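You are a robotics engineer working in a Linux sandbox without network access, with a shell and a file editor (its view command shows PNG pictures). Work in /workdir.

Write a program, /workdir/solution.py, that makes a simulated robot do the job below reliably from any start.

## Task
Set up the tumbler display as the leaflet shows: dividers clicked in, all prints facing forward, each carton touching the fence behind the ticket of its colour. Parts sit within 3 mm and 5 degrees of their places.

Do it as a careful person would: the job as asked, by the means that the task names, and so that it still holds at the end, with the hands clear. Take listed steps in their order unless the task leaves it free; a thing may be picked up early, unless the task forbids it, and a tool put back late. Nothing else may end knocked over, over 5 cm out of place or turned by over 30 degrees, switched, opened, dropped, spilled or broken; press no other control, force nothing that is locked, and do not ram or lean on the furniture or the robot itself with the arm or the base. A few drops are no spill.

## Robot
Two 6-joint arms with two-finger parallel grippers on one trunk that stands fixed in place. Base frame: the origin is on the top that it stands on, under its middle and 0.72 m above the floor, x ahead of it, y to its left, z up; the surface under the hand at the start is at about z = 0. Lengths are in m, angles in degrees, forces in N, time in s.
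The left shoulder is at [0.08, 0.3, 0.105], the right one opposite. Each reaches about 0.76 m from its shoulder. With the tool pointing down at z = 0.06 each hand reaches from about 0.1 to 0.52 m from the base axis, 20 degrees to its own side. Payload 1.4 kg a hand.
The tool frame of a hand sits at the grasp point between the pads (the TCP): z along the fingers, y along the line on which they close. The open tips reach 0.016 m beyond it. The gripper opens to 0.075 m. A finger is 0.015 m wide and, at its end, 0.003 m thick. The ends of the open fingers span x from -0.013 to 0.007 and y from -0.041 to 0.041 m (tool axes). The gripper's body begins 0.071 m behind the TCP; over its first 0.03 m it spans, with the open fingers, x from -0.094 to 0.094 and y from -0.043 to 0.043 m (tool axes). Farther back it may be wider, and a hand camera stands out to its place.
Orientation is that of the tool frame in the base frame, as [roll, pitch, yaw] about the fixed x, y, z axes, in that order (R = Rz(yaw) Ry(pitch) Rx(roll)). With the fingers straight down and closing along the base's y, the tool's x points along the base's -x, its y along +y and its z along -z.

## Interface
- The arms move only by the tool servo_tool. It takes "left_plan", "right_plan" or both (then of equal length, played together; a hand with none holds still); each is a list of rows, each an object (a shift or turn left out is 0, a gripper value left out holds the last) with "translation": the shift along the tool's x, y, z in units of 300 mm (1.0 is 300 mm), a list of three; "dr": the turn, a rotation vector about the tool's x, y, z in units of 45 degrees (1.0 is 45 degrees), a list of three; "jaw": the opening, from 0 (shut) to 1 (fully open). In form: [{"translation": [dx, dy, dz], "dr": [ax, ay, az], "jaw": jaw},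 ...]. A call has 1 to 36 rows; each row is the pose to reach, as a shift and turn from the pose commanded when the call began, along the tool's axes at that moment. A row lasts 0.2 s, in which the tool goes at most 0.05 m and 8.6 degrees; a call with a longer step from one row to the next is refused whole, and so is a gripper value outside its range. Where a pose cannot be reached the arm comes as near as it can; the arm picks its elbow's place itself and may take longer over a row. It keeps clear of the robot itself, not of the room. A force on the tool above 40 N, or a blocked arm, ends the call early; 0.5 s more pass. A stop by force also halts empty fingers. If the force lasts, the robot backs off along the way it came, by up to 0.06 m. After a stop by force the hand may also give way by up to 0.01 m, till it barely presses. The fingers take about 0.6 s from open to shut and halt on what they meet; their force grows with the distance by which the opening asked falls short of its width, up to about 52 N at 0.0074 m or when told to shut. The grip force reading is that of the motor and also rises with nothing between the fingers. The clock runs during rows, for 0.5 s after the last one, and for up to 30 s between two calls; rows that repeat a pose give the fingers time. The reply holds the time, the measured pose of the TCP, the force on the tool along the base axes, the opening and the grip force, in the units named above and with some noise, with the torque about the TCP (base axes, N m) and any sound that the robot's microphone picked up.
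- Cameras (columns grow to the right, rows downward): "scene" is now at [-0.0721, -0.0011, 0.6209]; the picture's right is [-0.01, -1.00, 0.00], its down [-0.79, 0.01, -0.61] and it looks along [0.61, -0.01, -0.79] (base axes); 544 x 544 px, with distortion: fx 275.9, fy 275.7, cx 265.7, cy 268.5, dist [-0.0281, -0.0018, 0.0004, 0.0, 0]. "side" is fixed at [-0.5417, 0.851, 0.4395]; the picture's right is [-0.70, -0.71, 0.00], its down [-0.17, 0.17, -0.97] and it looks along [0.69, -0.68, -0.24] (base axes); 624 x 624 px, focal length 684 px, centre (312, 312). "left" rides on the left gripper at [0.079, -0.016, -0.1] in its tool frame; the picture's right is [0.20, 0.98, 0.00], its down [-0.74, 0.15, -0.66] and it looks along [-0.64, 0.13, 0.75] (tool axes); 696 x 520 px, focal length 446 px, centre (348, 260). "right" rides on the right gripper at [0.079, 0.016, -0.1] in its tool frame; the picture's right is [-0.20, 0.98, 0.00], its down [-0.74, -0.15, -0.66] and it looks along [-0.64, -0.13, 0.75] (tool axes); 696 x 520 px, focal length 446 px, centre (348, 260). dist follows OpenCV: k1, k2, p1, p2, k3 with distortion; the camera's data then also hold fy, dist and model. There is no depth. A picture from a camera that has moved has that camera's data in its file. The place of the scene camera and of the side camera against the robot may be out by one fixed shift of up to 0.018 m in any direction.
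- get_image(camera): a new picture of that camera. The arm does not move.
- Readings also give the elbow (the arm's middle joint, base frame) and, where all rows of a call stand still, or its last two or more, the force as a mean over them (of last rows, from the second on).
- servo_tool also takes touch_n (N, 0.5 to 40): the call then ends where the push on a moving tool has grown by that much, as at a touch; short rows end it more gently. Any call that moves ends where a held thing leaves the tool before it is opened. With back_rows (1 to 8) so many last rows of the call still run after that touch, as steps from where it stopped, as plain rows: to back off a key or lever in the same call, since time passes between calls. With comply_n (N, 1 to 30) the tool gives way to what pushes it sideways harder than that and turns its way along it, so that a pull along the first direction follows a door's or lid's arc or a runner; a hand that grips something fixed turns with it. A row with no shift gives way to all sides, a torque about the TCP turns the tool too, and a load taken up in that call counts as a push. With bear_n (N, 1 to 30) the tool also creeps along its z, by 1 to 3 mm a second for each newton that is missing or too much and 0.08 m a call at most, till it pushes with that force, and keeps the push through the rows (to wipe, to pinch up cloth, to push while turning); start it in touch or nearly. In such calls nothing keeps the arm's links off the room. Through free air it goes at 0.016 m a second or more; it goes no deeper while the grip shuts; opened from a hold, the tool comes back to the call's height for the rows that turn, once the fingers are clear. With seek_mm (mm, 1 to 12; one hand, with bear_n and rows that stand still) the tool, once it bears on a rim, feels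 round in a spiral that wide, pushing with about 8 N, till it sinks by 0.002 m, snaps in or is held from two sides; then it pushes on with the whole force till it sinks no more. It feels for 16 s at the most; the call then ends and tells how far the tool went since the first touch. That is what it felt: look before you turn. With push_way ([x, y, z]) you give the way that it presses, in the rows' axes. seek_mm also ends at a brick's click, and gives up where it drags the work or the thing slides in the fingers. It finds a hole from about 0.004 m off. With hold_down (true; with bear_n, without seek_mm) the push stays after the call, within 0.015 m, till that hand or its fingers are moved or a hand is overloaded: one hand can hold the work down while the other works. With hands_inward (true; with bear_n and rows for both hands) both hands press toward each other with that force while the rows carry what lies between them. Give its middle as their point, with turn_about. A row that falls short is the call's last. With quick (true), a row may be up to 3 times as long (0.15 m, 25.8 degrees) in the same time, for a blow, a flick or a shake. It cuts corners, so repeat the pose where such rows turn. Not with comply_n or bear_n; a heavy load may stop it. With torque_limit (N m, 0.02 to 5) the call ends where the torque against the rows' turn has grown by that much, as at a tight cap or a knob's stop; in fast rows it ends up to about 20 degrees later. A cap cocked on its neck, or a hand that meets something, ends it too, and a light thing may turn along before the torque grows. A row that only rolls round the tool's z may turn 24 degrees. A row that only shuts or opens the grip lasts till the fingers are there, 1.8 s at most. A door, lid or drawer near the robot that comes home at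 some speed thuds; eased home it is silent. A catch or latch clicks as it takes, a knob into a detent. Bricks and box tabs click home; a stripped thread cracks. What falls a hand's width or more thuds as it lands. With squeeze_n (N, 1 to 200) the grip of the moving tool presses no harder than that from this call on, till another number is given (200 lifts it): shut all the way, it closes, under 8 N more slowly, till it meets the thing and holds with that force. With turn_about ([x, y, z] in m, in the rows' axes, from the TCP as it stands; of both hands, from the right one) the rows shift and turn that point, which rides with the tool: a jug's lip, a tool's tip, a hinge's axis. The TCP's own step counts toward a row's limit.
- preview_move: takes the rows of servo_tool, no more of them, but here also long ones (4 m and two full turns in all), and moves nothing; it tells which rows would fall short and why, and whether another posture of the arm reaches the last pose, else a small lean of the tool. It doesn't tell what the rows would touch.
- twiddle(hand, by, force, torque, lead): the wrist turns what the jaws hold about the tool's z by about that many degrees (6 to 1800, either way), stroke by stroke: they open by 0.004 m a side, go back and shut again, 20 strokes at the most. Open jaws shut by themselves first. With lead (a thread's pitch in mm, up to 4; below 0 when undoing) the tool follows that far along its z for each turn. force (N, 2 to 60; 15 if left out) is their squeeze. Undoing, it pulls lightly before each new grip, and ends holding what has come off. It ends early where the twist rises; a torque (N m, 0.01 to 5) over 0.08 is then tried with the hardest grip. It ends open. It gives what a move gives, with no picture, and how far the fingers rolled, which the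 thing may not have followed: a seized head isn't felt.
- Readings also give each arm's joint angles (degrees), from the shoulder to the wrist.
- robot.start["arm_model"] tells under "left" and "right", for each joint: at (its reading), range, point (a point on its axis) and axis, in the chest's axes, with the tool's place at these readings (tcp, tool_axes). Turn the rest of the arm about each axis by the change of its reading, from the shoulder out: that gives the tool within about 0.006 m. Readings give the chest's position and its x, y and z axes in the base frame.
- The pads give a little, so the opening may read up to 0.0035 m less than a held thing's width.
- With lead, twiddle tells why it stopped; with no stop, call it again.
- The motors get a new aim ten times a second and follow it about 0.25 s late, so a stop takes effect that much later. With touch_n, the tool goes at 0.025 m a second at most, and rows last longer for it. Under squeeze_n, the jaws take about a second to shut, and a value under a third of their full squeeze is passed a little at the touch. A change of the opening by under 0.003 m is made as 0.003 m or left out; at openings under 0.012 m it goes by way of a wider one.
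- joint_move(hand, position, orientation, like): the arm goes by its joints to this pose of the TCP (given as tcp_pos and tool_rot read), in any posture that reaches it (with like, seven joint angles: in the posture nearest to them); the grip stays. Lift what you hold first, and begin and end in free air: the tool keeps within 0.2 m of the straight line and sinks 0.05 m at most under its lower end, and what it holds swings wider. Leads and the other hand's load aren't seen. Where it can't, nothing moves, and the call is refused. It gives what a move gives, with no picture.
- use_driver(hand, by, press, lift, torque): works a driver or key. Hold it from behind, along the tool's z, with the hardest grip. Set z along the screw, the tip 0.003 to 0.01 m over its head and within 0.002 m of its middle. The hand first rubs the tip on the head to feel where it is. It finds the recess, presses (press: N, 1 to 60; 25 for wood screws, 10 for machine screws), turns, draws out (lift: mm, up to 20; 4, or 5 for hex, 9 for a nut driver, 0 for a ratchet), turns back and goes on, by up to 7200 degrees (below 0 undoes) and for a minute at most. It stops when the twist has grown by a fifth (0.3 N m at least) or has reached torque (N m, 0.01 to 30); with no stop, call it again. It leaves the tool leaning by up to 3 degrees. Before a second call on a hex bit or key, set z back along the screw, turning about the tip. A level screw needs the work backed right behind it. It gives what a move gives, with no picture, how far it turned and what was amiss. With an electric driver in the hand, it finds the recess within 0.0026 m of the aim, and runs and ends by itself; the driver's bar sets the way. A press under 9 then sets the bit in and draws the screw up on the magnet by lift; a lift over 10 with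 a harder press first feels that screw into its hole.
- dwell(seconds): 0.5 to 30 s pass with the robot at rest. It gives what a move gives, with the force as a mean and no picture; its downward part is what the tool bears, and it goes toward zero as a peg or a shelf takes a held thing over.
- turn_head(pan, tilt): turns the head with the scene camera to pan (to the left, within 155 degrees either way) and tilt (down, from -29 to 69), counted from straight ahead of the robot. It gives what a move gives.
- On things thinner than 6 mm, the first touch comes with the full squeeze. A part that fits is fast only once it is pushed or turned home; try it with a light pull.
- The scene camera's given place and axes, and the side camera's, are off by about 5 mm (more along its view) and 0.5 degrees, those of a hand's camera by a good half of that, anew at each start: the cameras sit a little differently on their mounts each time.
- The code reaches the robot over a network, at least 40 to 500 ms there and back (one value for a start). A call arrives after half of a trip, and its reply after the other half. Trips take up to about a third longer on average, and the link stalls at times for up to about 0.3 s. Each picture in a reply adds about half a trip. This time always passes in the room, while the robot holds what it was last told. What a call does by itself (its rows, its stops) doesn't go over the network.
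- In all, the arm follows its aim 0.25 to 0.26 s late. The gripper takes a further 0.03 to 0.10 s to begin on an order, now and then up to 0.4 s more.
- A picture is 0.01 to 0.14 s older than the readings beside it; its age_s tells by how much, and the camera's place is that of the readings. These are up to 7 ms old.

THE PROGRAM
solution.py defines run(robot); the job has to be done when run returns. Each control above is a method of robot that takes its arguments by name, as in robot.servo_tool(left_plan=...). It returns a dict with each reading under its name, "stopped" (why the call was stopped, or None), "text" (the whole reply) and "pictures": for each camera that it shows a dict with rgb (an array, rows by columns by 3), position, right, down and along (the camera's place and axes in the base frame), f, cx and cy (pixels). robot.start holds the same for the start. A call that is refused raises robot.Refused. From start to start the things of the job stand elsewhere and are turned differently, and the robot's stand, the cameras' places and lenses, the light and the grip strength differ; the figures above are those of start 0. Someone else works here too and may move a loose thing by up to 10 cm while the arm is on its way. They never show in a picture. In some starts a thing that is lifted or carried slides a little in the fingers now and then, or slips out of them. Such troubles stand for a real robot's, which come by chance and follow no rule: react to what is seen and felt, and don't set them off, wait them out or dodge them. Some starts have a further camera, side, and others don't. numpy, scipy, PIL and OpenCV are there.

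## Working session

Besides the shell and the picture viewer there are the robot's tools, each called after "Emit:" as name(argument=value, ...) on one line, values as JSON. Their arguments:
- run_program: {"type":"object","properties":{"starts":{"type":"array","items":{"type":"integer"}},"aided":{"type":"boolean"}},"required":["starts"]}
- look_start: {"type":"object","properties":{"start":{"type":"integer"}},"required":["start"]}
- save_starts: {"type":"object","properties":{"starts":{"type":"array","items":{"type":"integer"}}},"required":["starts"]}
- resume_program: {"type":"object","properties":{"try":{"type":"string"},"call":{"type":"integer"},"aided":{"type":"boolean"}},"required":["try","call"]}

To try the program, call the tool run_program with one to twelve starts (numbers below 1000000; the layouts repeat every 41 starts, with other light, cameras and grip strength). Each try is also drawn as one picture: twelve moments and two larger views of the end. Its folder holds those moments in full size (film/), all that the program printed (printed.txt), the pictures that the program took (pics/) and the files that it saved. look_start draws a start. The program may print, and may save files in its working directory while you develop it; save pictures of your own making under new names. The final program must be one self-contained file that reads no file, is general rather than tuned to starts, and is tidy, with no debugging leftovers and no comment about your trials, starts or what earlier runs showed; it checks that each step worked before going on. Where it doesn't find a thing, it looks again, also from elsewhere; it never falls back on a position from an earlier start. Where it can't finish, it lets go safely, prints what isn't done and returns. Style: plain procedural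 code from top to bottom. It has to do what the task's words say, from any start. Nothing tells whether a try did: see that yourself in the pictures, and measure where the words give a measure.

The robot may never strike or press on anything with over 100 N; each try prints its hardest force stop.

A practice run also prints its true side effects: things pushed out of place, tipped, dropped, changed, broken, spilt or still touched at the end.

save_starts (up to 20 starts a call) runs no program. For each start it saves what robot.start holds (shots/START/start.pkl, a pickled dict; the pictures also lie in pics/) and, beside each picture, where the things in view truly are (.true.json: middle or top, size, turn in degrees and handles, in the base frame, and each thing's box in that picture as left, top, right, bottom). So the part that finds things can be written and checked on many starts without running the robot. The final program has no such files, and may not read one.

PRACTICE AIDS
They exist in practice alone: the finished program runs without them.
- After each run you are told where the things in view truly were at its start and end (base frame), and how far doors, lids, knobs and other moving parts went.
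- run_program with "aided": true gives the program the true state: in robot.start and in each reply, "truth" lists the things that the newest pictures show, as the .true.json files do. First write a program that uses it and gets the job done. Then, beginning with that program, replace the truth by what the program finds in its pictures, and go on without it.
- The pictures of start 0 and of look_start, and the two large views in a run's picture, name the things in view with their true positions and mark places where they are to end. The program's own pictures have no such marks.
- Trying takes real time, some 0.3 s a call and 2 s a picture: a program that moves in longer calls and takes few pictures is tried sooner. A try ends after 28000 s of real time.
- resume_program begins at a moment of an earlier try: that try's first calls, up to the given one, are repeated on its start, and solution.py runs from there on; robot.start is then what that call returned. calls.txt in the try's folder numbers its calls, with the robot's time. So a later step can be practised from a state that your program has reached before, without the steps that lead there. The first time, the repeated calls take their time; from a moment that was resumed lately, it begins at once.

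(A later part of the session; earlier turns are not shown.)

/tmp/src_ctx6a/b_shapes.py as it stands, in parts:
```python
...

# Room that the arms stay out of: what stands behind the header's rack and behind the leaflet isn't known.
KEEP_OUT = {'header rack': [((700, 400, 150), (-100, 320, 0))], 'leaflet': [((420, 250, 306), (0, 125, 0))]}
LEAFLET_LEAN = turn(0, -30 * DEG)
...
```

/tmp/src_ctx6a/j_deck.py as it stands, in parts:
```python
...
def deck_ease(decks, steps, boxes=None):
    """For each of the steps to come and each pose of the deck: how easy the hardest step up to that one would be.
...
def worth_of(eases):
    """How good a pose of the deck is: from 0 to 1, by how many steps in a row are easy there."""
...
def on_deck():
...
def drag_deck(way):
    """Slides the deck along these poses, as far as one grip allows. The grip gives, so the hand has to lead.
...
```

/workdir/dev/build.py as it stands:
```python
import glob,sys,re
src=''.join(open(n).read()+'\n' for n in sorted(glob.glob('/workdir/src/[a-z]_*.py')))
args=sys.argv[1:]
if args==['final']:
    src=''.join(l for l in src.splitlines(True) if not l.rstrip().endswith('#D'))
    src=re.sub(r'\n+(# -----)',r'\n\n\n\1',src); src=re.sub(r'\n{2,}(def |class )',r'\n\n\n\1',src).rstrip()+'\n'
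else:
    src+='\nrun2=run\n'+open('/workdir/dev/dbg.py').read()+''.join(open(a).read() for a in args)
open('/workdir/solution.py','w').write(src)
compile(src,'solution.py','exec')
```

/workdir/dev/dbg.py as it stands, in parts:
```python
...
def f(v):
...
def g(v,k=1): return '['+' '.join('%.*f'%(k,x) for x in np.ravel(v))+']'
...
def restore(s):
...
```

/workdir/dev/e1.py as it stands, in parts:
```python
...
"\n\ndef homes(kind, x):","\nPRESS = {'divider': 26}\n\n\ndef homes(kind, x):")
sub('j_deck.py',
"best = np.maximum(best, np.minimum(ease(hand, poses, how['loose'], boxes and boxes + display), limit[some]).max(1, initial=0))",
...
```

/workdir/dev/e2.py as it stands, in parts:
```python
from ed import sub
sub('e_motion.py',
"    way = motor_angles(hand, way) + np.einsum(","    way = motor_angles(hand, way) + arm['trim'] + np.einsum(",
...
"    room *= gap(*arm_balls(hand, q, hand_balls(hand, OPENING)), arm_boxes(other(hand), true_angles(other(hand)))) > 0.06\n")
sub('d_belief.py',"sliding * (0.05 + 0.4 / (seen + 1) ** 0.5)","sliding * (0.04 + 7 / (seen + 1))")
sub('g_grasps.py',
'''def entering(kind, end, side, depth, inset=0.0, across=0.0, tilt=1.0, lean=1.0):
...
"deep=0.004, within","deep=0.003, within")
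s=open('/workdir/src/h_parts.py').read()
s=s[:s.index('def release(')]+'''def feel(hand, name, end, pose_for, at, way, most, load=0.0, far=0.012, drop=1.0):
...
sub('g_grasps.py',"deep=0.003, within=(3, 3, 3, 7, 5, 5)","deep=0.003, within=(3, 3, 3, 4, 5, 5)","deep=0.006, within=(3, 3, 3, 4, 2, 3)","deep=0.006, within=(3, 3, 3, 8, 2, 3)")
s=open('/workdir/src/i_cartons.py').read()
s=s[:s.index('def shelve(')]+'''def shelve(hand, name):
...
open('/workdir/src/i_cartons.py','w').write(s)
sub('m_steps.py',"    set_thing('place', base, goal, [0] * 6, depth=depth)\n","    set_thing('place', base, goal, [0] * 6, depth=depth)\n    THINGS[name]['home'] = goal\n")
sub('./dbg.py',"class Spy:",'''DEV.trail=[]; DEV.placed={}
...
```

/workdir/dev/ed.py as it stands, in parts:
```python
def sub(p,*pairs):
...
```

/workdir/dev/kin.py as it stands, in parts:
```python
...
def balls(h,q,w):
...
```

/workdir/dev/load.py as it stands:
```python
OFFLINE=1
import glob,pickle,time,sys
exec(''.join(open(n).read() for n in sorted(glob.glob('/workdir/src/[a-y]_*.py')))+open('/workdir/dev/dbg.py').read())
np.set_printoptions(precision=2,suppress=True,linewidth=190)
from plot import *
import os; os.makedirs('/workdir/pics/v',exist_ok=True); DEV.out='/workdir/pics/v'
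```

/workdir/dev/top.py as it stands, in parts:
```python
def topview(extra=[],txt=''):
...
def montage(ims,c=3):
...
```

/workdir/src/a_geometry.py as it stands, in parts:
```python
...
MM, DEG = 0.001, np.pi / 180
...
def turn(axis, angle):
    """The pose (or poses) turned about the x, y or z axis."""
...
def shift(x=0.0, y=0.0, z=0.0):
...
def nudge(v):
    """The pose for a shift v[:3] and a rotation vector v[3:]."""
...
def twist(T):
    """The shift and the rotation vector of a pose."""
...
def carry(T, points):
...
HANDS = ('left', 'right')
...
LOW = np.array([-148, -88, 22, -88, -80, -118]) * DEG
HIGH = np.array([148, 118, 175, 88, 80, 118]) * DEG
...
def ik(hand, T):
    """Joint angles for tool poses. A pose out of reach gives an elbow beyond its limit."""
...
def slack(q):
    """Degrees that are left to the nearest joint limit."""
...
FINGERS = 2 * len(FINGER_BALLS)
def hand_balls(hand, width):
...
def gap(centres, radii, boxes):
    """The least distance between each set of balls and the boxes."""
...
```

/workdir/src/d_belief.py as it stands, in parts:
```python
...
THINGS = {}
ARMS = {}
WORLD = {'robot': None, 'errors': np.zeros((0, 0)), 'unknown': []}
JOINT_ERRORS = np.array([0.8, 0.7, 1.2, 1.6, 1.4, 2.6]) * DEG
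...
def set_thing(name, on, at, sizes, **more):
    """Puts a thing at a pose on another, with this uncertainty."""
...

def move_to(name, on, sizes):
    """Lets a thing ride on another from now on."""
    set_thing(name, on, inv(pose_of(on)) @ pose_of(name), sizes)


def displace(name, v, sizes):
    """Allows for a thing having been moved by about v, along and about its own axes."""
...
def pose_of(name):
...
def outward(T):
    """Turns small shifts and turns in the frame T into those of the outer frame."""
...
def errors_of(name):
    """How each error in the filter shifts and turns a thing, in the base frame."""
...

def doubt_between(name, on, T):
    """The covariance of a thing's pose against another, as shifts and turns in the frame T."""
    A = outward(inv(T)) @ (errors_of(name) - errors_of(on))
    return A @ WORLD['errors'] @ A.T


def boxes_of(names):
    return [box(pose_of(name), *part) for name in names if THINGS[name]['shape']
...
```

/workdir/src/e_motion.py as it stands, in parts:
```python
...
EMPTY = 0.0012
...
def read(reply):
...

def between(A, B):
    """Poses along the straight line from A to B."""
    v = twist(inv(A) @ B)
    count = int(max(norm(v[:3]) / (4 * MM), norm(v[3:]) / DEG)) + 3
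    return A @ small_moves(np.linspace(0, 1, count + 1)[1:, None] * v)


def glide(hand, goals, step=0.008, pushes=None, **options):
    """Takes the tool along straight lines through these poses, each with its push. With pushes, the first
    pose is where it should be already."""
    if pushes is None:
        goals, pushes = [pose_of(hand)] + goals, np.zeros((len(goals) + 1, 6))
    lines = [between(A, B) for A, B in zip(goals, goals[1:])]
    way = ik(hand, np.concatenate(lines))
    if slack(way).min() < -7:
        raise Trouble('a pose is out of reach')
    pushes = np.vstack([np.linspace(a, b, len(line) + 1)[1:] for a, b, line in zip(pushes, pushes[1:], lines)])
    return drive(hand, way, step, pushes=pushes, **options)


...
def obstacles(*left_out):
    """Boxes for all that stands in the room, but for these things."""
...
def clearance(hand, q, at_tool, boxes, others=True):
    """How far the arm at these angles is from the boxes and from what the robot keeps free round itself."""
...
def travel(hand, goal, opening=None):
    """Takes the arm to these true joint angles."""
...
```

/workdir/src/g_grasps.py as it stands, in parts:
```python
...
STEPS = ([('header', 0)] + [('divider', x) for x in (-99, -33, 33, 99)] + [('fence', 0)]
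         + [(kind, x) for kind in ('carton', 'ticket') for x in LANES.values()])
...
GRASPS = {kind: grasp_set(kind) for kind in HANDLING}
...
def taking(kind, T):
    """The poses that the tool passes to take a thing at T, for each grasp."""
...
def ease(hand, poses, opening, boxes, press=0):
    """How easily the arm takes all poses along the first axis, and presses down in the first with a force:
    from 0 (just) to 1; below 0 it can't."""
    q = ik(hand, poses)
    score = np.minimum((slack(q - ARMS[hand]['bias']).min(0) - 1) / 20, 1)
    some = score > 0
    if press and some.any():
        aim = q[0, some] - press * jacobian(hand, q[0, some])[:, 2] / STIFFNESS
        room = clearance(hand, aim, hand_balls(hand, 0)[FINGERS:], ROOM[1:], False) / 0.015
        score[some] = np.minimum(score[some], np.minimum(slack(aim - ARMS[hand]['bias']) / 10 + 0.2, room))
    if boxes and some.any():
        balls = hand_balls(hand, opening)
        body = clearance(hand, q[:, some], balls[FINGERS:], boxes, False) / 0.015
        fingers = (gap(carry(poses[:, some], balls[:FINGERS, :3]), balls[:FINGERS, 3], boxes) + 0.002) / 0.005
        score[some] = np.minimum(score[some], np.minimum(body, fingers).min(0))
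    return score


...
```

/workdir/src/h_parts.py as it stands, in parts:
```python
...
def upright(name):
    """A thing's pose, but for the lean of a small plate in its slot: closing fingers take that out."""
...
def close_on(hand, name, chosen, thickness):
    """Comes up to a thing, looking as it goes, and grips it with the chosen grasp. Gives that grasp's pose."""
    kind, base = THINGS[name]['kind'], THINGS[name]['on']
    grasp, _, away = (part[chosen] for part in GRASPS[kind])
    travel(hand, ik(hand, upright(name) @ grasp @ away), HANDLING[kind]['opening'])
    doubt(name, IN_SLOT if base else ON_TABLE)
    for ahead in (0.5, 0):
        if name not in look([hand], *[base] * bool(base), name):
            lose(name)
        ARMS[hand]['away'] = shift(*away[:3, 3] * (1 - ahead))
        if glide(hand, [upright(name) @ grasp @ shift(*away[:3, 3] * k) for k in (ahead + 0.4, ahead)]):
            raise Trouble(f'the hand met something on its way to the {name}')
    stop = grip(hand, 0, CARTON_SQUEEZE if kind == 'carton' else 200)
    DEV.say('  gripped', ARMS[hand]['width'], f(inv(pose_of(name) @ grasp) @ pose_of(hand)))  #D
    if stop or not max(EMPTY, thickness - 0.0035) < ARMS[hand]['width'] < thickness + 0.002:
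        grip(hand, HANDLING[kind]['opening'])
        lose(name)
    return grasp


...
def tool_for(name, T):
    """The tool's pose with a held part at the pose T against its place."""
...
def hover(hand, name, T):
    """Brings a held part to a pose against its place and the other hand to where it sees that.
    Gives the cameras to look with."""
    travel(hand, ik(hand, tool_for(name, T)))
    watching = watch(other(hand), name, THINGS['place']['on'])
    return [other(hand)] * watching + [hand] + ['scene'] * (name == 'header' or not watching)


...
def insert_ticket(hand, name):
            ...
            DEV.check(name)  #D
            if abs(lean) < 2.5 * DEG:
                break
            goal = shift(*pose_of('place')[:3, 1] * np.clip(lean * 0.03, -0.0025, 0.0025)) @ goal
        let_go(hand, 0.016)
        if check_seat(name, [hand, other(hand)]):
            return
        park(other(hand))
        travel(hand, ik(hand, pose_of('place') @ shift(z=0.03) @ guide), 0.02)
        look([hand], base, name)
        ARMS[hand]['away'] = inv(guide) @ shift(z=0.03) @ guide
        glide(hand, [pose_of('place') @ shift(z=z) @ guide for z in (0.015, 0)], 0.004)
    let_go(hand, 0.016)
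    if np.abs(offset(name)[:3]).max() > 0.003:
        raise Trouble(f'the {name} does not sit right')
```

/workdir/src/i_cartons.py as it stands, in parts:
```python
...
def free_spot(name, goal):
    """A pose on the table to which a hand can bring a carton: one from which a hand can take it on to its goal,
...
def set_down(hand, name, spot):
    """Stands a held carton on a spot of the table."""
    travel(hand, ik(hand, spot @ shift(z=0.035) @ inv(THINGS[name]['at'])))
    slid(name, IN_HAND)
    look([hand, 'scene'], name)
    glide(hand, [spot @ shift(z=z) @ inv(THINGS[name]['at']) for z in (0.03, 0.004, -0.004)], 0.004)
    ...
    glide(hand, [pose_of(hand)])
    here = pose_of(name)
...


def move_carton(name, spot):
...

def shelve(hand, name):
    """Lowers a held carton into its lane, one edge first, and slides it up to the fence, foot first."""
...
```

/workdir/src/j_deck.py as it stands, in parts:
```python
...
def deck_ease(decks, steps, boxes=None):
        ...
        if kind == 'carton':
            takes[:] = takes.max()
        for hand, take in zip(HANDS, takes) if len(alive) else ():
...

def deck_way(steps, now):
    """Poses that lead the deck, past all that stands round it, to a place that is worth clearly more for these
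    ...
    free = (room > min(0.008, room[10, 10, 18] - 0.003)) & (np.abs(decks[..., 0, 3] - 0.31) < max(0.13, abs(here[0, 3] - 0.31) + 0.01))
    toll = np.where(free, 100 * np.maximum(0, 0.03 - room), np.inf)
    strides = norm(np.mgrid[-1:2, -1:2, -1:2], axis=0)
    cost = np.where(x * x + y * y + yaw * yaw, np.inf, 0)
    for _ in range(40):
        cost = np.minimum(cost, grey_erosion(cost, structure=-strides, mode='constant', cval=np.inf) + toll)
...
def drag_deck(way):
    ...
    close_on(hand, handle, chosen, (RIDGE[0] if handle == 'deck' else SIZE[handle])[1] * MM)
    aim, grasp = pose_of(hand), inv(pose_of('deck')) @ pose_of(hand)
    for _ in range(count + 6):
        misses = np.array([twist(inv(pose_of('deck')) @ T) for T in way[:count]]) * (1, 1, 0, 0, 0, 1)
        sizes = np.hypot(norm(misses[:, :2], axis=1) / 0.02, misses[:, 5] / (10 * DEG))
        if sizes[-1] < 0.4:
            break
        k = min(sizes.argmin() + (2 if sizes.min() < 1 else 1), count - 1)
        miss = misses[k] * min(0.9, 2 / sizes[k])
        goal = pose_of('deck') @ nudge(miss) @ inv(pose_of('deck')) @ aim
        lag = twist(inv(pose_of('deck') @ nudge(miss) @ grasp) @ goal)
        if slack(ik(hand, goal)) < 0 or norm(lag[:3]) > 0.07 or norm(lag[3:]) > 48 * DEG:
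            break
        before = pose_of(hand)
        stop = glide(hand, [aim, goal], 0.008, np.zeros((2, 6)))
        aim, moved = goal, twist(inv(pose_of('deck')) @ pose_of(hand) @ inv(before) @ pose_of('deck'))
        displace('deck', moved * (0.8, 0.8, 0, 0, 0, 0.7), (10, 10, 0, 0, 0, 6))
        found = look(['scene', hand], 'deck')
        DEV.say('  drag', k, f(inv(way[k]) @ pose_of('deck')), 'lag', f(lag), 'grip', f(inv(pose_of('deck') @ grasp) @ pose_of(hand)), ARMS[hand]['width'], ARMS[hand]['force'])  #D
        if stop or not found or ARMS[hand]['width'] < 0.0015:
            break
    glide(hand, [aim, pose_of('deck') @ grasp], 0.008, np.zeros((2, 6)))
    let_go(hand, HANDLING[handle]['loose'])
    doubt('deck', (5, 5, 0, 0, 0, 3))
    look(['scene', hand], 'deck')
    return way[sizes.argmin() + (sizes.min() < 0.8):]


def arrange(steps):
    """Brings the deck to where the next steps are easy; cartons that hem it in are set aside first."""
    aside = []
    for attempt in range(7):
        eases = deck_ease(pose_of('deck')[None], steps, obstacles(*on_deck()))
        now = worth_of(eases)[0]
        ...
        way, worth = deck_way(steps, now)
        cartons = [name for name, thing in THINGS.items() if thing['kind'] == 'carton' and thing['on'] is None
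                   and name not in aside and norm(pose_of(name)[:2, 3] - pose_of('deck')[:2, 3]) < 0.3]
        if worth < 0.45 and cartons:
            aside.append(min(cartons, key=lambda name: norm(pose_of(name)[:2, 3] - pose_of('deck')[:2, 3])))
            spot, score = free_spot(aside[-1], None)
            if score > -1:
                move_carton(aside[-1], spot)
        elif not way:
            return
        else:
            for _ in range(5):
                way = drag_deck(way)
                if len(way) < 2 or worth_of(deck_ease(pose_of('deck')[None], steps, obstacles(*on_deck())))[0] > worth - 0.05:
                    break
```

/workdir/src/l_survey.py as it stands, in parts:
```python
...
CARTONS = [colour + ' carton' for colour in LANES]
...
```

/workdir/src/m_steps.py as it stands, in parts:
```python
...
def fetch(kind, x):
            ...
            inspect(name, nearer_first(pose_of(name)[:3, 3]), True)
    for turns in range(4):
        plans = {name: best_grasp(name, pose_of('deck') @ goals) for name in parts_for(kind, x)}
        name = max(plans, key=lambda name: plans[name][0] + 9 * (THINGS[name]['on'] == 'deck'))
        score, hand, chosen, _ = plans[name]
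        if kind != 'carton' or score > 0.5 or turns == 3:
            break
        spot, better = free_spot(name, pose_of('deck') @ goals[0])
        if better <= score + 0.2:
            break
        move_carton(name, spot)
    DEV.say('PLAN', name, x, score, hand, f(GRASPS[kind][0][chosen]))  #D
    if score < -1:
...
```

```bash
cd /workdir/dev; cat > e3.py <<'E'
from ed import sub
sub('b_shapes.py',"""# Room that the arms stay out of: what stands behind the header's rack and behind the leaflet isn't known.
KEEP_OUT = {'header rack': [((700, 400, 150), (-100, 320, 0))], 'leaflet': [((420, 250, 306), (0, 125, 0))]}""",
"""# Room to stay out of: the brackets at the racks' ends, and what may stand behind the header's rack and the leaflet.
KEEP_OUT = {'header rack': [((271, 24, 11), (0, -22.5, 0)), ((700, 400, 150), (-100, 320, 0))],
            'divider rack': [((24, 194, 11), (0, 0, 0))], 'ticket rack': [((236, 22, 11), (0, 0, 0))],
            'leaflet': [((420, 250, 306), (0, 125, 0))]}""")
sub('d_belief.py',"'unknown': []}","'unknown': [], 'stuck': []}",
'''def move_to(name, on, sizes):
    """Lets a thing ride on another from now on."""
    set_thing(name, on, inv(pose_of(on)) @ pose_of(name), sizes)


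''','',
'''def doubt_between(name, on, T):
    """The covariance of a thing's pose against another, as shifts and turns in the frame T."""
    A = outward(inv(T)) @ (errors_of(name) - errors_of(on))
    return A @ WORLD['errors'] @ A.T


''','')
open('dbg.py','a').write('''
def doubt_between(name, on, T):
    A = outward(inv(T)) @ (errors_of(name) - errors_of(on))
    return A @ WORLD['errors'] @ A.T
''')
sub('j_deck.py',"""    toll = np.where(free, 100 * np.maximum(0, 0.03 - room), np.inf)
""","""    toll = np.where(free, 100 * np.maximum(0, 0.03 - room), np.inf)
    for T in WORLD['stuck']:
        toll += 8 * (deck_steps(decks, T) < 1.2)
""",
'''def deck_way(steps, now):''','''def deck_steps(A, B):
    """How far poses of the deck are from each other, in steps of 20 mm or 10 degrees."""
    D = inv(A) @ B
    return np.hypot(norm(D[..., :2, 3], axis=-1) / 0.02, np.arctan2(D[..., 1, 0], D[..., 0, 0]) / (10 * DEG))


def deck_way(steps, now):''',
"""    aim, grasp = pose_of(hand), inv(pose_of('deck')) @ pose_of(hand)
    for _ in range(count + 6):
        misses = np.array([twist(inv(pose_of('deck')) @ T) for T in way[:count]]) * (1, 1, 0, 0, 0, 1)
        sizes = np.hypot(norm(misses[:, :2], axis=1) / 0.02, misses[:, 5] / (10 * DEG))
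        if sizes[-1] < 0.4:
            break
        k = min(sizes.argmin() + (2 if sizes.min() < 1 else 1), count - 1)
        miss = misses[k] * min(0.9, 2 / sizes[k])
        goal = pose_of('deck') @ nudge(miss) @ inv(pose_of('deck')) @ aim
        lag = twist(inv(pose_of('deck') @ nudge(miss) @ grasp) @ goal)
        if slack(ik(hand, goal)) < 0 or norm(lag[:3]) > 0.07 or norm(lag[3:]) > 48 * DEG:
            break
        before = pose_of(hand)
        stop = glide(hand, [aim, goal], 0.008, np.zeros((2, 6)))
        aim, moved = goal, twist(inv(pose_of('deck')) @ pose_of(hand) @ inv(before) @ pose_of('deck'))
""","""    start = pose_of('deck')
    aim, grasp, spent = pose_of(hand), inv(start) @ pose_of(hand), 0
    for _ in range(count + 6):
        here, before = pose_of('deck'), pose_of(hand)
        sizes = deck_steps(here, np.array(way[:count]))
        k = min(sizes.argmin() + (2 if sizes.min() < 1 else 1), count - 1)
        miss = twist(inv(here) @ way[k]) * (1, 1, 0, 0, 0, 1) * min(0.9, 2 / sizes[k])
        lag = twist(inv(here @ grasp) @ here @ nudge(miss) @ inv(here) @ aim)
        excess = max(1, norm(lag[:3]) / 0.09, norm(lag[3:]) / (60 * DEG))
        goal, spent = here @ grasp @ nudge(lag / excess), spent + (excess > 1)
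        if sizes[-1] < 0.4 or spent > 2 or slack(ik(hand, goal)) < 0:
            break
        stop = glide(hand, [aim, goal], 0.008 if norm(lag[:3]) < 0.04 else 0.004, np.zeros((2, 6)))
        aim, moved = pose_of(hand) if stop else goal, twist(inv(here) @ pose_of(hand) @ inv(before) @ here)
""",
"""        if stop or not found or ARMS[hand]['width'] < 0.0015:
            break
    glide(hand, [aim, pose_of('deck') @ grasp], 0.008, np.zeros((2, 6)))
""","""        if stop or not found or not EMPTY < ARMS[hand]['width'] < 0.03:
            break
    if ARMS[hand]['width'] > EMPTY:
        glide(hand, [aim, pose_of('deck') @ grasp], 0.008, np.zeros((2, 6)))
""",
"""    return way[sizes.argmin() + (sizes.min() < 0.8):]
""","""    sizes = deck_steps(pose_of('deck'), np.array(way))
    if deck_steps(start, pose_of('deck')) < 0.4:
        WORLD['stuck'].append(way[k])
        return []
    return way[sizes.argmin() + (sizes.min() < 0.8):]
""")
E
python3 e3.py; python3 build.py; python3 names.py | grep -v 'shadows\|unused . \|unused .* in '; grep -n "def twist" -A8 ../src/a_geometry.py;  grep -n "def nudge" -A5 ../src/a_geometry.py; grep -n "def inv" -A5 ../src/a_geometry.py; grep -n "inv" ../src/a_geometry.py | head -3; cat t3.py
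```

```text
unused globals {'os', 'setup_truth', 'restore', 'time', 'grasp_set'}
long lines [148, 578, 579, 612, 809, 919, 923, 958, 1012, 1275, 1311, 1323, 1374, 1390, 1523, 1524, 1567, 1653, 1690, 1994, 1997, 2004, 2017, 2022, 2033, 2059, 2063, 2064, 2065, 2075, 2079, 2088] 2094
53:def twist(T):
54-    """The shift and the rotation vector of a pose."""
55-    return np.r_[T[:3, 3], Rotation.from_matrix(T[:3, :3]).as_rotvec()]
56-
57-
58-def carry(T, points):
59-    return points @ np.swapaxes(T[..., :3, :3], -1, -2) + T[..., None, :3, 3]
60-
61-
46:def nudge(v):
47-    """The pose for a shift v[:3] and a rotation vector v[3:]."""
48-    T = shift(*v[:3])
49-    T[:3, :3] = Rotation.from_rotvec(v[3:]).as_matrix()
50-    return T
51-
6:from numpy.linalg import inv, norm
126:        miss = np.r_[T[:3, 3] - now[:3, 3], twist(T @ inv(now))[3:]] * weight
171:    return inv(T @ shift(*np.array(at) * MM) @ shift(z=half[2])), half
exec(open('t2.py').read().split("if __name__")[0]); exec(open('top.py').read())
def say(*a):
    if a[0]=='PLAN': out.append('%s%.1f'%(a[4][0],a[3]))
    if 'V' in os.environ: print(*a)
DEV.say=say
def drag_deck(way):
    h,handle,ch,n=deck_grasp(way)
    if not n: return []
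    out.append('[%s%s %d/%d %s]'%(h[0],handle[0],n,len(way),g(twist(way[n-1])[[0,1,5]]/(MM,MM,DEG),0)[1:-1])); THINGS['deck']['at']=way[n-1]; return way[n:]
def move_carton(name,spot): THINGS[name]['at']=spot; out.append('t')
def take(h,n,ch): set_thing(n,h,inv(GRASPS[THINGS[n]['kind']][0][ch]),IN_HAND,retries=0); ARMS[h]['away']=GRASPS[THINGS[n]['kind']][2][ch]
park=check_table=lambda *a:0
def set_in(h,n,base,goal,depth): set_thing('place',base,goal,[0]*6); set_thing(n,base,goal,IN_SLOT)
def free_places(name):
    places = place(RANDOM.uniform(0.15, 0.48, 3000), RANDOM.uniform(-0.6, 0.6, 3000), RANDOM.uniform(-np.pi, np.pi, 3000))
    return places[gap(carry(places, spots([0], [0], (10, 120))), 0.04, obstacles(name)[1:]) > 0.035][:250]
def start(s):
    global out
    fake(s); DEV.log=[]; out=[]
    for h in HANDS: ARMS[h]['q']=PARKED[h]
if __name__=='__main__':
  for s in map(int,sys.argv[1:]) if sys.argv[1:] else range(41):
    start(s); t=time.time()
    try:
      for i in range(len(STEPS)): do_step(STEPS[i:])
    except Trouble as e: out.append('TROUBLE '+str(e))
    print(s,' '.join(out),'%.0fs'%(time.time()-t),flush=True)
```

```bash
cd /workdir/dev; cat > q1.py <<'E'
exec(open('load.py').read()); exec(open('top.py').read())
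r=pickle.load(open('../runs/026_start205/trouble5.pkl','rb'))
restore(r[-1][1])
for n,t in THINGS.items():
    if t['kind']: print(n,t['on'],f(pose_of(n)),t.get('done'),t.get('lost'))
steps=STEPS[6:]
print(deck_ease(pose_of('deck')[None],steps,obstacles(*on_deck())).T, deck_ease(pose_of('deck')[None],steps).T)
for n in CARTONS:
    print(n,[ease(h,taking('carton',pose_of(n)),.075,obstacles(n)).max() for h in HANDS])
montage([topview([(pose_of('deck'),(0,0,255))])],1)
E
python3 q1.py; sed -n 690,712p ../runs/026_start205/out.txt | cut -c1-150
```

```text
header rack None [480.7 298.1 -0.0 | -0.0 0.0 -90.3] None False
header deck [353.9 -34.1 6.5 | -0.6 1.8 -147.0] True False
fence deck [286.2 69.8 7.6 | -2.0 6.2 -147.0] True False
leaflet stand None [594.6 -109.1 -0.1 | -0.0 -0.0 -88.4] None False
leaflet leaflet stand [594.6 -109.1 -0.1 | -23.8 23.1 -86.2] None None
deck None [314.4 26.5 0.0 | -0.0 -0.0 -147.0] None False
divider rack None [307.0 270.4 0.0 | 0.0 0.0 -0.3] None False
divider 1 deck [402.1 73.8 7.6 | 0.0 0.2 -57.1] True None
divider 2 deck [346.5 38.1 8.0 | -0.0 0.2 -57.0] True None
divider 3 deck [291.4 2.1 7.6 | -0.3 0.2 -57.3] True None
divider 4 deck [236.1 -34.2 8.5 | 0.1 0.0 -57.2] True None
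yellow carton None [468.8 -342.5 -0.0 | 0.0 -0.0 91.2] None False
pink carton None [417.3 -404.8 -0.0 | -0.0 -0.0 71.5] None False
blue carton None [448.3 -288.5 0.0 | 0.0 0.0 -178.9] None False
ticket rack None [261.4 -282.1 -0.0 | 0.0 -0.0 -90.3] None False
ticket 1 ticket rack [261.8 -219.6 4.9 | 0.0 -0.3 -90.3] None None
ticket 2 ticket rack [261.5 -282.1 5.0 | 0.2 -0.1 -90.2] None None
ticket 3 ticket rack [261.1 -344.2 5.0 | 0.2 -0.1 -90.2] None None
[[0. 0. 0. 0. 0. 0.]] [[0. 0. 0. 0. 0. 0.]]
yellow carton [np.float64(-0.3577405795307699), np.float64(-0.13079398265173547)]
pink carton [np.float64(-0.3577405795307699), np.float64(0.4829083621501922)]
blue carton [np.float64(-0.3577405795307699), np.float64(-0.19870778988881319)]
    v313 right deck ok 0.73/321 z=0.4 [-0.0 0.0 0.0 | -0.0 -0.0 -0.0]
    v314 left  deck ok 0.78/128 z=0.5 [-0.3 -0.1 -0.1 | -0.1 0.1 0.0]
    v315 right fence MISS 0.55/61 z=0.4 [0.1 0.0 0.2 | 0.0 -0.5 0.0]
    v316 left  fence ok 0.98/22 z=0.4 [-0.2 -0.0 -0.3 | 0.0 0.3 0.1]
  offset [-4.2 -37.9 -6.3 | -7.7 1.4 -0.1] sd [1.7 0.4 1.3 | 0.6 1.3 0.3] [array([-1.3,  3.2,  1.9])]
  TRUE fence in deck [-2.3 -88.0 20.0] believed [-3.7 -87.5 18.5] tilt 8 yaw 0 [0.0, 0.039]
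    v317 right deck ok 0.73/309 z=0.4 [-0.0 0.1 -0.0 | 0.0 -0.0 -0.0]
    v318 left  deck ok 0.86/138 z=1.5 [-0.0 -3.7 -0.4 | -0.6 0.2 -0.1]
    v319 right fence MISS 0.34/26 z=0.9 [0.5 -0.2 0.9 | 1.7 -0.3 -0.1]
    v320 left  fence ok 0.81/33 z=1.5 [0.0 0.3 0.6 | -4.9 -0.1 -0.1]
  offset [0.0 0.3 0.5 | -4.8 -0.1 -0.1] sd [1.1 0.7 2.0 | 1.2 1.1 0.2] []
  TRUE fence in deck [-1.3 -102.9 9.0] believed [-0.0 -50.2 25.5] tilt 63 yaw 0 [-0.001, 0.018]
    travel right 0 gap [44 79 116 98 52] [43.9] [-25 -30 72 48 0 0]
DONE fence [0.0 0.3 0.5 | -4.8 -0.1 -0.1]
    v321 scene deck ok 0.71/469 z=0.2 [0.0 -0.0 0.0 | -0.0 -0.0 0.0]
    v321 scene leaflet stand ok 0.85/378 z=0.2 [0.0 0.0 -0.0 | -0.0 -0.0 -0.0]
    v321 scene yellow carton ok 0.89/132 z=0.1 [-0.0 0.0 -0.0 | 0.0 0.0 0.0]
    v321 scene pink carton ok 0.93/231 z=0.1 [0.0 -0.0 -0.0 | -0.0 0.0 0.0]
    v321 scene blue carton ok 0.90/231 z=0.1 [-0.0 -0.0 -0.0 | -0.0 0.0 0.0]
  deck ease [0.00 0.00 0.00 0.00 0.00 0.00] 0.0
PLAN yellow carton -66 -inf left [0.0 0.0 101.8 | 0.0 120.0 0.0]
RAISE 5 no hand can bring the yellow carton to its place @ <module> run run persist do_step fetch call 399
Trouble: no hand can bring the yellow carton to its place
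```

View /workdir/pics/a.png

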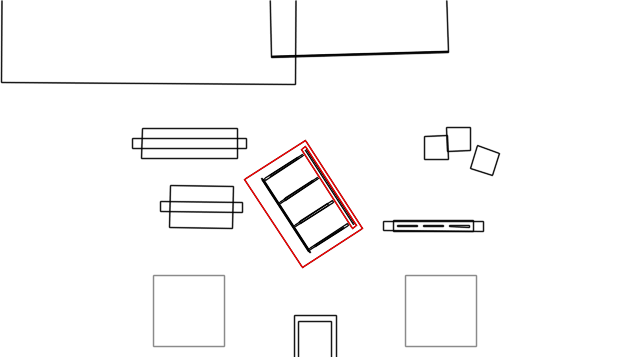

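```bash
cd /workdir/dev; cat > q1.py <<'E'
exec(open('load.py').read()); exec(open('top.py').read())
r=pickle.load(open('../runs/026_start205/trouble5.pkl','rb'))
restore(r[-1][1]); print(LOW/DEG,HIGH/DEG, ARMS['right']['bias']/DEG)
G=GRASPS['carton'][0]
for n in CARTONS[::2]:
    P=taking('carton',pose_of(n)); q=ik('right',P); balls=hand_balls('right',.075); boxes=obstacles(n)
    sl=slack(q-ARMS['right']['bias']); body=clearance('right',q,balls[FINGERS:],boxes,False); fi=gap(carry(P,balls[:FINGERS,:3]),balls[:FINGERS,3],boxes)
    for k in np.argsort(-ease('right',P,.075,boxes))[:6]: print(n,f(G[k]),g(sl[:,k]),g(body[:,k]/MM,0),g(fi[:,k]/MM),g(q[0,k]/DEG,0))
E
python3 q1.py; sed -n 75,184p ../src/a_geometry.py
```

```text
[-148.  -88.   22.  -88.  -80. -118.] [148. 118. 175.  88.  80. 118.] [-0.59  0.13 -0.85  1.63  0.9  -1.92]
yellow carton [0.0 0.0 106.2 | 123.4 123.4 -8.1] [14.1 -1.6 6.0] [42 51 72] [-15.7 24.7 -4.8] [-6 35 62 76 -1 -7]
yellow carton [0.0 0.0 104.7 | -0.0 -157.5 -0.0] [12.9 -2.5 6.1] [11 70 37] [-13.0 21.8 9.1] [9 33 74 77 22 -82]
yellow carton [0.0 0.0 104.0 | -0.0 -150.0 -0.0] [13.0 -2.8 6.3] [6 62 27] [-14.8 17.1 4.4] [11 35 74 77 30 -79]
yellow carton [0.0 0.0 105.4 | -0.0 -165.0 -0.0] [12.4 -3.1 5.3] [20 80 49] [-8.8 26.7 13.9] [6 32 72 77 15 -85]
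yellow carton [0.0 0.0 103.3 | -0.0 -142.5 -0.0] [12.5 -3.8 6.0] [-5 53 17] [-14.8 12.8 -0.4] [13 37 75 77 37 -75]
yellow carton [0.0 0.0 106.2 | -0.0 -172.5 -0.0] [11.3 -4.4 4.0] [31 91 61] [-7.4 31.6 16.1] [3 31 71 78 7 -88]
blue carton [0.0 0.0 106.2 | 123.4 -123.4 8.1] [12.1 -3.0 5.1] [30 90 60] [-7.5 31.5 16.0] [-8 28 76 78 -7 81]
blue carton [0.0 0.0 107.0 | -127.3 127.3 0.0] [12.0 -3.1 4.8] [42 102 72] [-5.7 36.3 16.9] [-5 27 76 78 -0 84]
blue carton [0.0 0.0 107.0 | 127.3 127.3 -0.0] [11.9 -3.3 4.7] [52 108 79] [18.3 35.0 20.4] [8 27 75 78 -0 -83]
blue carton [0.0 0.0 106.2 | 123.4 123.4 -8.1] [11.9 -3.3 4.7] [47 103 76] [16.4 30.2 21.7] [5 26 76 78 -7 -86]
blue carton [0.0 0.0 106.2 | -123.4 -123.4 -8.1] [11.8 -3.4 4.7] [56 111 81] [18.9 38.6 18.9] [11 28 75 78 7 -80]
blue carton [0.0 0.0 106.2 | -123.4 123.4 8.1] [11.8 -3.4 4.6] [46 106 76] [-3.2 39.9 17.1] [-2 26 76 78 7 87]
SHOULDER, UPPER, FORE, WRIST, BEND = 0.02, 0.264, 0.25224, 0.0745, 0.24005
TOOL = np.array([0.044, 0.0, 0.1657])
LOW = np.array([-148, -88, 22, -88, -80, -118]) * DEG
HIGH = np.array([148, 118, 175, 88, 80, 118]) * DEG
OPENING = 0.075


def joint_frames(hand, q):
    """The frame after each of the six joints, and then the tool."""
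    q = np.moveaxis(np.asarray(q, float), -1, 0)
    frames = [shift(*BASE[hand]) @ turn(2, q[0])]
    frames.append(frames[-1] @ shift(SHOULDER) @ turn(1, q[1]))
    frames.append(frames[-1] @ shift(z=UPPER) @ turn(1, q[2] - BEND))
    frames.append(frames[-1] @ shift(z=FORE) @ turn(1, q[3] + BEND))
    frames.append(frames[-1] @ shift(z=WRIST) @ turn(0, q[4]))
    frames.append(frames[-1] @ turn(2, q[5]))
    return frames + [frames[-1] @ shift(*TOOL)]


def fk(hand, q):
    return joint_frames(hand, q)[6]


def ik(hand, T):
    """Joint angles for tool poses. A pose out of reach gives an elbow beyond its limit."""
    R = T[..., :3, :3]
    w = T[..., :3, 3] - R @ TOOL - BASE[hand]
    pan = np.arctan2(w[..., 1], w[..., 0])
    M = turn(2, -pan)[..., :3, :3] @ R
    pitch = np.arctan2(M[..., 0, 2], M[..., 2, 2]) % (2 * np.pi)
    r = np.hypot(w[..., 0], w[..., 1]) - SHOULDER - WRIST * np.sin(pitch)
    z = w[..., 2] - WRIST * np.cos(pitch)
    elbow = np.arccos(np.clip((r * r + z * z - UPPER ** 2 - FORE ** 2) / (2 * UPPER * FORE), -1, 1))
    lift = np.arctan2(r, z) - np.arctan2(FORE * np.sin(elbow), UPPER + FORE * np.cos(elbow))
    return np.stack([pan, lift, elbow + BEND, pitch - lift - elbow - BEND,
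                     -np.arcsin(np.clip(M[..., 1, 2], -1, 1)), np.arctan2(M[..., 1, 0], M[..., 1, 1])], -1)


def jacobian(hand, q):
    """Shift and turn of the tool, along the base axes, for a turn of each joint."""
    frames = joint_frames(hand, q)
    axes = np.stack([F[..., :3, k] for F, k in zip(frames, (2, 1, 1, 1, 0, 2))], -2)
    levers = frames[6][..., None, :3, 3] - np.stack([F[..., :3, 3] for F in frames[:6]], -2)
    return np.swapaxes(np.concatenate([np.cross(axes, levers), axes], -1), -1, -2)


def angles_near(hand, T, q):
    """The joint angles for the tool pose T that lie next to q."""
    weight = np.repeat([1, 0.1], 3)
    for _ in range(2):
        now = fk(hand, q)
        miss = np.r_[T[:3, 3] - now[:3, 3], twist(T @ inv(now))[3:]] * weight
        J = jacobian(hand, q) * weight[:, None]
        q = q + np.linalg.solve(J.T @ J + 1e-5 * np.eye(6), J.T @ miss)
    return q


def slack(q):
    """Degrees that are left to the nearest joint limit."""
    return np.minimum(q - LOW, HIGH - q).min(-1) / DEG


def camera_mount(hand):
    s = SIDE[hand]
    R = [[-0.2029 * s, -0.7386, -0.6429], [0.9792, -0.153 * s, -0.1332 * s], [0, -0.6565, 0.7543]]
    return pose(R, (0.0787, 0.01625 * s, -0.1))


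# Balls (x, y, z, radius in mm) that cover the links, by the frame that they ride in.
LINK_BALLS = {1: [(0, 0, 70, 48), (0, 0, 130, 48), (0, 0, 190, 48), (0, 0, 264, 62)],
              2: [(-40, 0, 50, 50), (-32, 0, 105, 40), (-22, 0, 155, 40), (-11, 0, 205, 40), (0, 0, 252, 48)],
              3: [(-50, 0, 74, 38), (-72, 0, 74, 36), (-45, 0, 30, 30)]}
FINGER_BALLS = [(1, 0, 11, 5), (1, 1, 0, 6), (-8, 1, 0, 5), (0, 2, -15, 8), (-16, 2, -15, 8), (-27, 1, -16, 5),
                (-3, 6, -32, 11), (-27, 6, -32, 11), (-40, 2, -31, 6), (-6, 11, -52, 14), (-30, 11, -52, 14), (-48, 11, -55, 14)]
FINGERS = 2 * len(FINGER_BALLS)


def hand_balls(hand, width):
    s = SIDE[hand]
    balls = [(x, k * (y + width / 2 / MM), z, r) for x, y, z, r in FINGER_BALLS for k in (-1, 1)]
    balls += [(x, y, -81, 21) for x in (-11, -44, -77) for y in (-28, 0, 28)]
    balls += [(-85, y, -80, 12) for y in (-35, -12, 12, 35)] + [(-44, 0, z, 32) for z in (-115, -145, -175, -195)]
    balls += [(88, 18 * s, -113, 21), (58, 14 * s, -117, 12), (34, 10 * s, -119, 12), (8, 6 * s, -120, 12)]
    return np.array(balls) * MM


def arm_balls(hand, q, at_tool):
    """Centres and radii of the balls of a whole arm, with the given ones at its tool."""
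    frames = joint_frames(hand, q)
    parts = [(frames[k], np.array(b) * MM) for k, b in LINK_BALLS.items()] + [(frames[6], at_tool)]
    return np.concatenate([carry(T, b[:, :3]) for T, b in parts], -2), np.concatenate([b[:, 3] for _, b in parts])


def box(T, size, at=(0, 0, 0)):
    """A box of a size in mm that stands on the point `at` (mm) of the frame T."""
    half = np.array(size) * MM / 2
    return inv(T @ shift(*np.array(at) * MM) @ shift(z=half[2])), half


def gap(centres, radii, boxes):
    """The least distance between each set of balls and the boxes."""
    points = np.ascontiguousarray(centres.reshape(-1, 3).T, np.float32)
    least = np.ones(points.shape[1], np.float32)
    for to_box, half in boxes:
        to_box = to_box.astype(np.float32)
        d = np.abs(to_box[:3, :3] @ points + to_box[:3, 3:]) - half[:, None].astype(np.float32)
        out = np.maximum(d, 0)
        least = np.minimum(least, np.sqrt((out * out).sum(0)) + np.minimum(d.max(0), 0))
    return (least.reshape(centres.shape[:-1]) - radii).min(-1)
```

```bash
cd /workdir/dev; cat > e4.py <<'E'
from ed import sub
sub('e_motion.py','''def between(A, B):''','''def reach(hand, T):
    """Joint angles for tool poses. Where the wrist cannot bend far enough, the tool leans outward about its TCP."""
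    for _ in range(4):
        q = ik(hand, T)
        over = np.clip(q[..., 3] - ARMS[hand]['bias'][3] - HIGH[3] + DEG, 0, 6 * DEG)
        axis = shift(*T[..., :3, 3].T) @ turn(2, q[..., 0])
        T = axis @ turn(1, -0.7 * over) @ inv(axis) @ T
    return q


def between(A, B):''',
"way = ik(hand, np.concatenate(lines))","way = reach(hand, np.concatenate(lines))")
sub('h_parts.py',"travel(hand, ik(hand, upright(name) @ grasp @ away)","travel(hand, reach(hand, upright(name) @ grasp @ away)",
"travel(hand, ik(hand, tool_for(name, T)))","travel(hand, reach(hand, tool_for(name, T)))",
"travel(hand, ik(hand, pose_of('place') @ shift(z=0.03) @ guide), 0.02)","travel(hand, reach(hand, pose_of('place') @ shift(z=0.03) @ guide), 0.02)")
sub('i_cartons.py',"travel(hand, ik(hand, spot @","travel(hand, reach(hand, spot @")
sub('g_grasps.py','''    from 0 (just) to 1; below 0 it can't."""
    q = ik(hand, poses)
''','''    from 0 (just) to 1; below 0 it can't. In the second, where the hand stands back, the tool may lean."""
    q = ik(hand, poses)
    q[1, ..., 3] -= np.clip(q[1, ..., 3] - 75 * DEG, 0, 8 * DEG)
''')
sub('j_deck.py',"takes[:] = takes.max()","takes[:] = max(0.3, takes.max())",
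"""        cartons = [name for name, thing in THINGS.items() if thing['kind'] == 'carton' and thing['on'] is None
                   and name not in aside and norm(pose_of(name)[:2, 3] - pose_of('deck')[:2, 3]) < 0.3]
        if worth < 0.45 and cartons:
            aside.append(min(cartons, key=lambda name: norm(pose_of(name)[:2, 3] - pose_of('deck')[:2, 3])))
            spot, score = free_spot(aside[-1], None)
            if score > -1:
                move_carton(aside[-1], spot)
        elif not way:
            return
        else:
            for _ in range(5):
                way = drag_deck(way)
                if len(way) < 2 or worth_of(deck_ease(pose_of('deck')[None], steps, obstacles(*on_deck())))[0] > worth - 0.05:
                    break
""","""        if worth < 0.45 and make_room('deck', 0.3, aside):
            continue
        if not way:
            return
        for _ in range(5):
            way = drag_deck(way)
            if len(way) < 2 or worth_of(deck_ease(pose_of('deck')[None], steps, obstacles(*on_deck())))[0] > worth - 0.05:
                break
""")
sub('i_cartons.py','''def shelve(hand, name):''','''def make_room(name, within, aside):
    """Moves the nearest carton that can be moved away from a thing, but for those set aside before.
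    Tells whether there was one."""
    far = {carton: norm(pose_of(carton)[:2, 3] - pose_of(name)[:2, 3]) for carton in CARTONS}
    for carton in sorted(CARTONS, key=far.get):
        if THINGS[carton]['on'] is None and 0 < far[carton] < within and carton not in aside:
            spot, score = free_spot(carton, None)
            if score > -1:
                aside.append(carton)
                move_carton(carton, spot)
                return True
    return False


def shelve(hand, name):''')
sub('m_steps.py',"""    for turns in range(4):
""","""    aside = []
    for turns in range(6):
""","turns == 3:","turns == 5:",
"""        if better <= score + 0.2:
            break
        move_carton(name, spot)
""","""        if better > score + 0.2:
            move_carton(name, spot)
        elif score > -1 or not make_room(name, 0.16, aside):
            break
""")
E
python3 e4.py; python3 build.py; grep -n "^def shift" -A8 ../src/a_geometry.py; bash all3.sh 2>&1 | cut -c1-200
```

```text
29:def shift(x=0.0, y=0.0, z=0.0):
30-    p = np.stack(np.broadcast_arrays(x, y, z), -1)
31-    T = np.zeros(p.shape[:-1] + (4, 4)) + np.eye(4)
32-    T[..., :3, 3] = p
33-    return T
34-
35-
36-def place(x, y, yaw, z=0.0):
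37-    return shift(x, y, z) @ turn(2, yaw)
0 [rd 4/4 359 11 -138] r.5 t t t 15s
1 [rd 6/6 375 -111 -101] r.5 l.3 t t r.5 13s
2 t [rd 10/10 345 -398 -85] l.2 r.5 t t t t t 33s
3 [rd 11/11 271 -136 166] r.5 t r.1 [rh 12/13 271 -156 -74] [lh 1/1 271 -176 -64] 15s
4 [rd 1/1 254 -107 173] r.5 t r.2 [rh 12/17 254 -147 -67] [lh 5/5 214 -107 -17] 17s
5 t t l-inf TROUBLE no hand can bring the header to its place 6s
6 [rd 4/4 300 -102 -99] [rh 12/12 300 -162 141] r.3 t t r.4 [lh 8/10 280 -122 61] l-inf TROUBLE no hand can bring the ticket 1 to its place 22s
7 [ld 4/4 322 31 -138] r.5 t t 19s
8 [rd 7/7 365 12 -130] t t t 14s
9 [ld 10/10 263 16 -105] t t 12s
10 [ld 12/12 293 -2 -107] r.5 t t t 14s
11 [rd 7/7 384 -169 6] l.4 r.5 r.5 t 10s
12 [ld 11/17 241 143 -120] [ld 6/6 281 163 -60] r.1 l.5 [lh 3/3 261 123 -90] l.5 t t t 23s
13 [rd 3/3 366 6 -141] r.5 t t t 15s
14 [rd 8/8 317 -149 -7] t t t 18s
15 [rd 4/4 362 -193 -1] t t t 15s
16 [ld 7/7 304 -94 -92] l.4 t r.5 [lh 7/7 244 -114 -22] r.4 l-inf TROUBLE no hand can bring the ticket 1 to its place 19s
17 [rd 5/5 305 -250 -141] t t [rh 6/6 305 -250 -81] 18s
18 t [lh 7/8 274 -158 -9] r.5 t t t r.5 20s
19 [rd 10/10 290 -246 -176] r.5 t t [rh 9/9 310 -266 -86] 20s
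20 [ld 11/11 236 -87 -119] r.5 t t 12s
21 [ld 3/3 275 10 -117] t t t 17s
22 [rd 12/14 359 -205 -62] [rd 2/2 359 -185 -42] t t 22s
23 [ld 9/9 308 3 -106] r.5 t t t 15s
24 [rd 16/16 287 -133 164] r.5 r.5 r.3 [rh 12/13 307 -233 -86] r.5 12s
25 [rd 9/9 383 -157 6] l.5 r.5 t t 11s
26 [ld 15/15 349 5 -134] r.5 t 10s
27 [ld 13/13 351 21 -133] t t t 15s
28 t t t r.4 [rh 2/2 347 16 -140] 11s
29 [ld 13/13 363 8 -133] r.5 t 9s
30 [rd 10/10 249 -81 -115] t t r.5 13s
31 [ld 11/11 358 -6 -120] t t 10s
32 [rd 9/11 357 -226 -73] [rd 2/2 397 -206 -53] l.5 l.4 t t r.4 [lh 6/6 297 -206 -33] t 17s
33 [ld 4/4 303 -3 -104] r.4 t t t 14s
34 [rd 9/15 284 -245 116] [rd 6/6 304 -265 176] r.5 t [rh 9/9 324 -285 -94] 20s
35 [rd 8/8 374 -16 -117] t t 13s
36 [ld 10/10 347 0 -129] t t t t 9s
37 [rd 6/14 363 -242 -85] [rd 8/8 303 -242 -165] r.5 t [rh 7/7 323 -282 -95] 23s
38 [ld 13/13 357 -18 -110] r.5 t t t 9s
39 [rd 7/7 352 -139 -3] l.4 l.3 t t 13s
40 [rd 13/13 362 -169 -26] r.4 t 9s
```

```bash
cd /workdir/dev; python3 build.py; rm -rf /tmp/src_ctx7a; cp -r ../src /tmp/src_ctx7a
```

```text
(no output)
```

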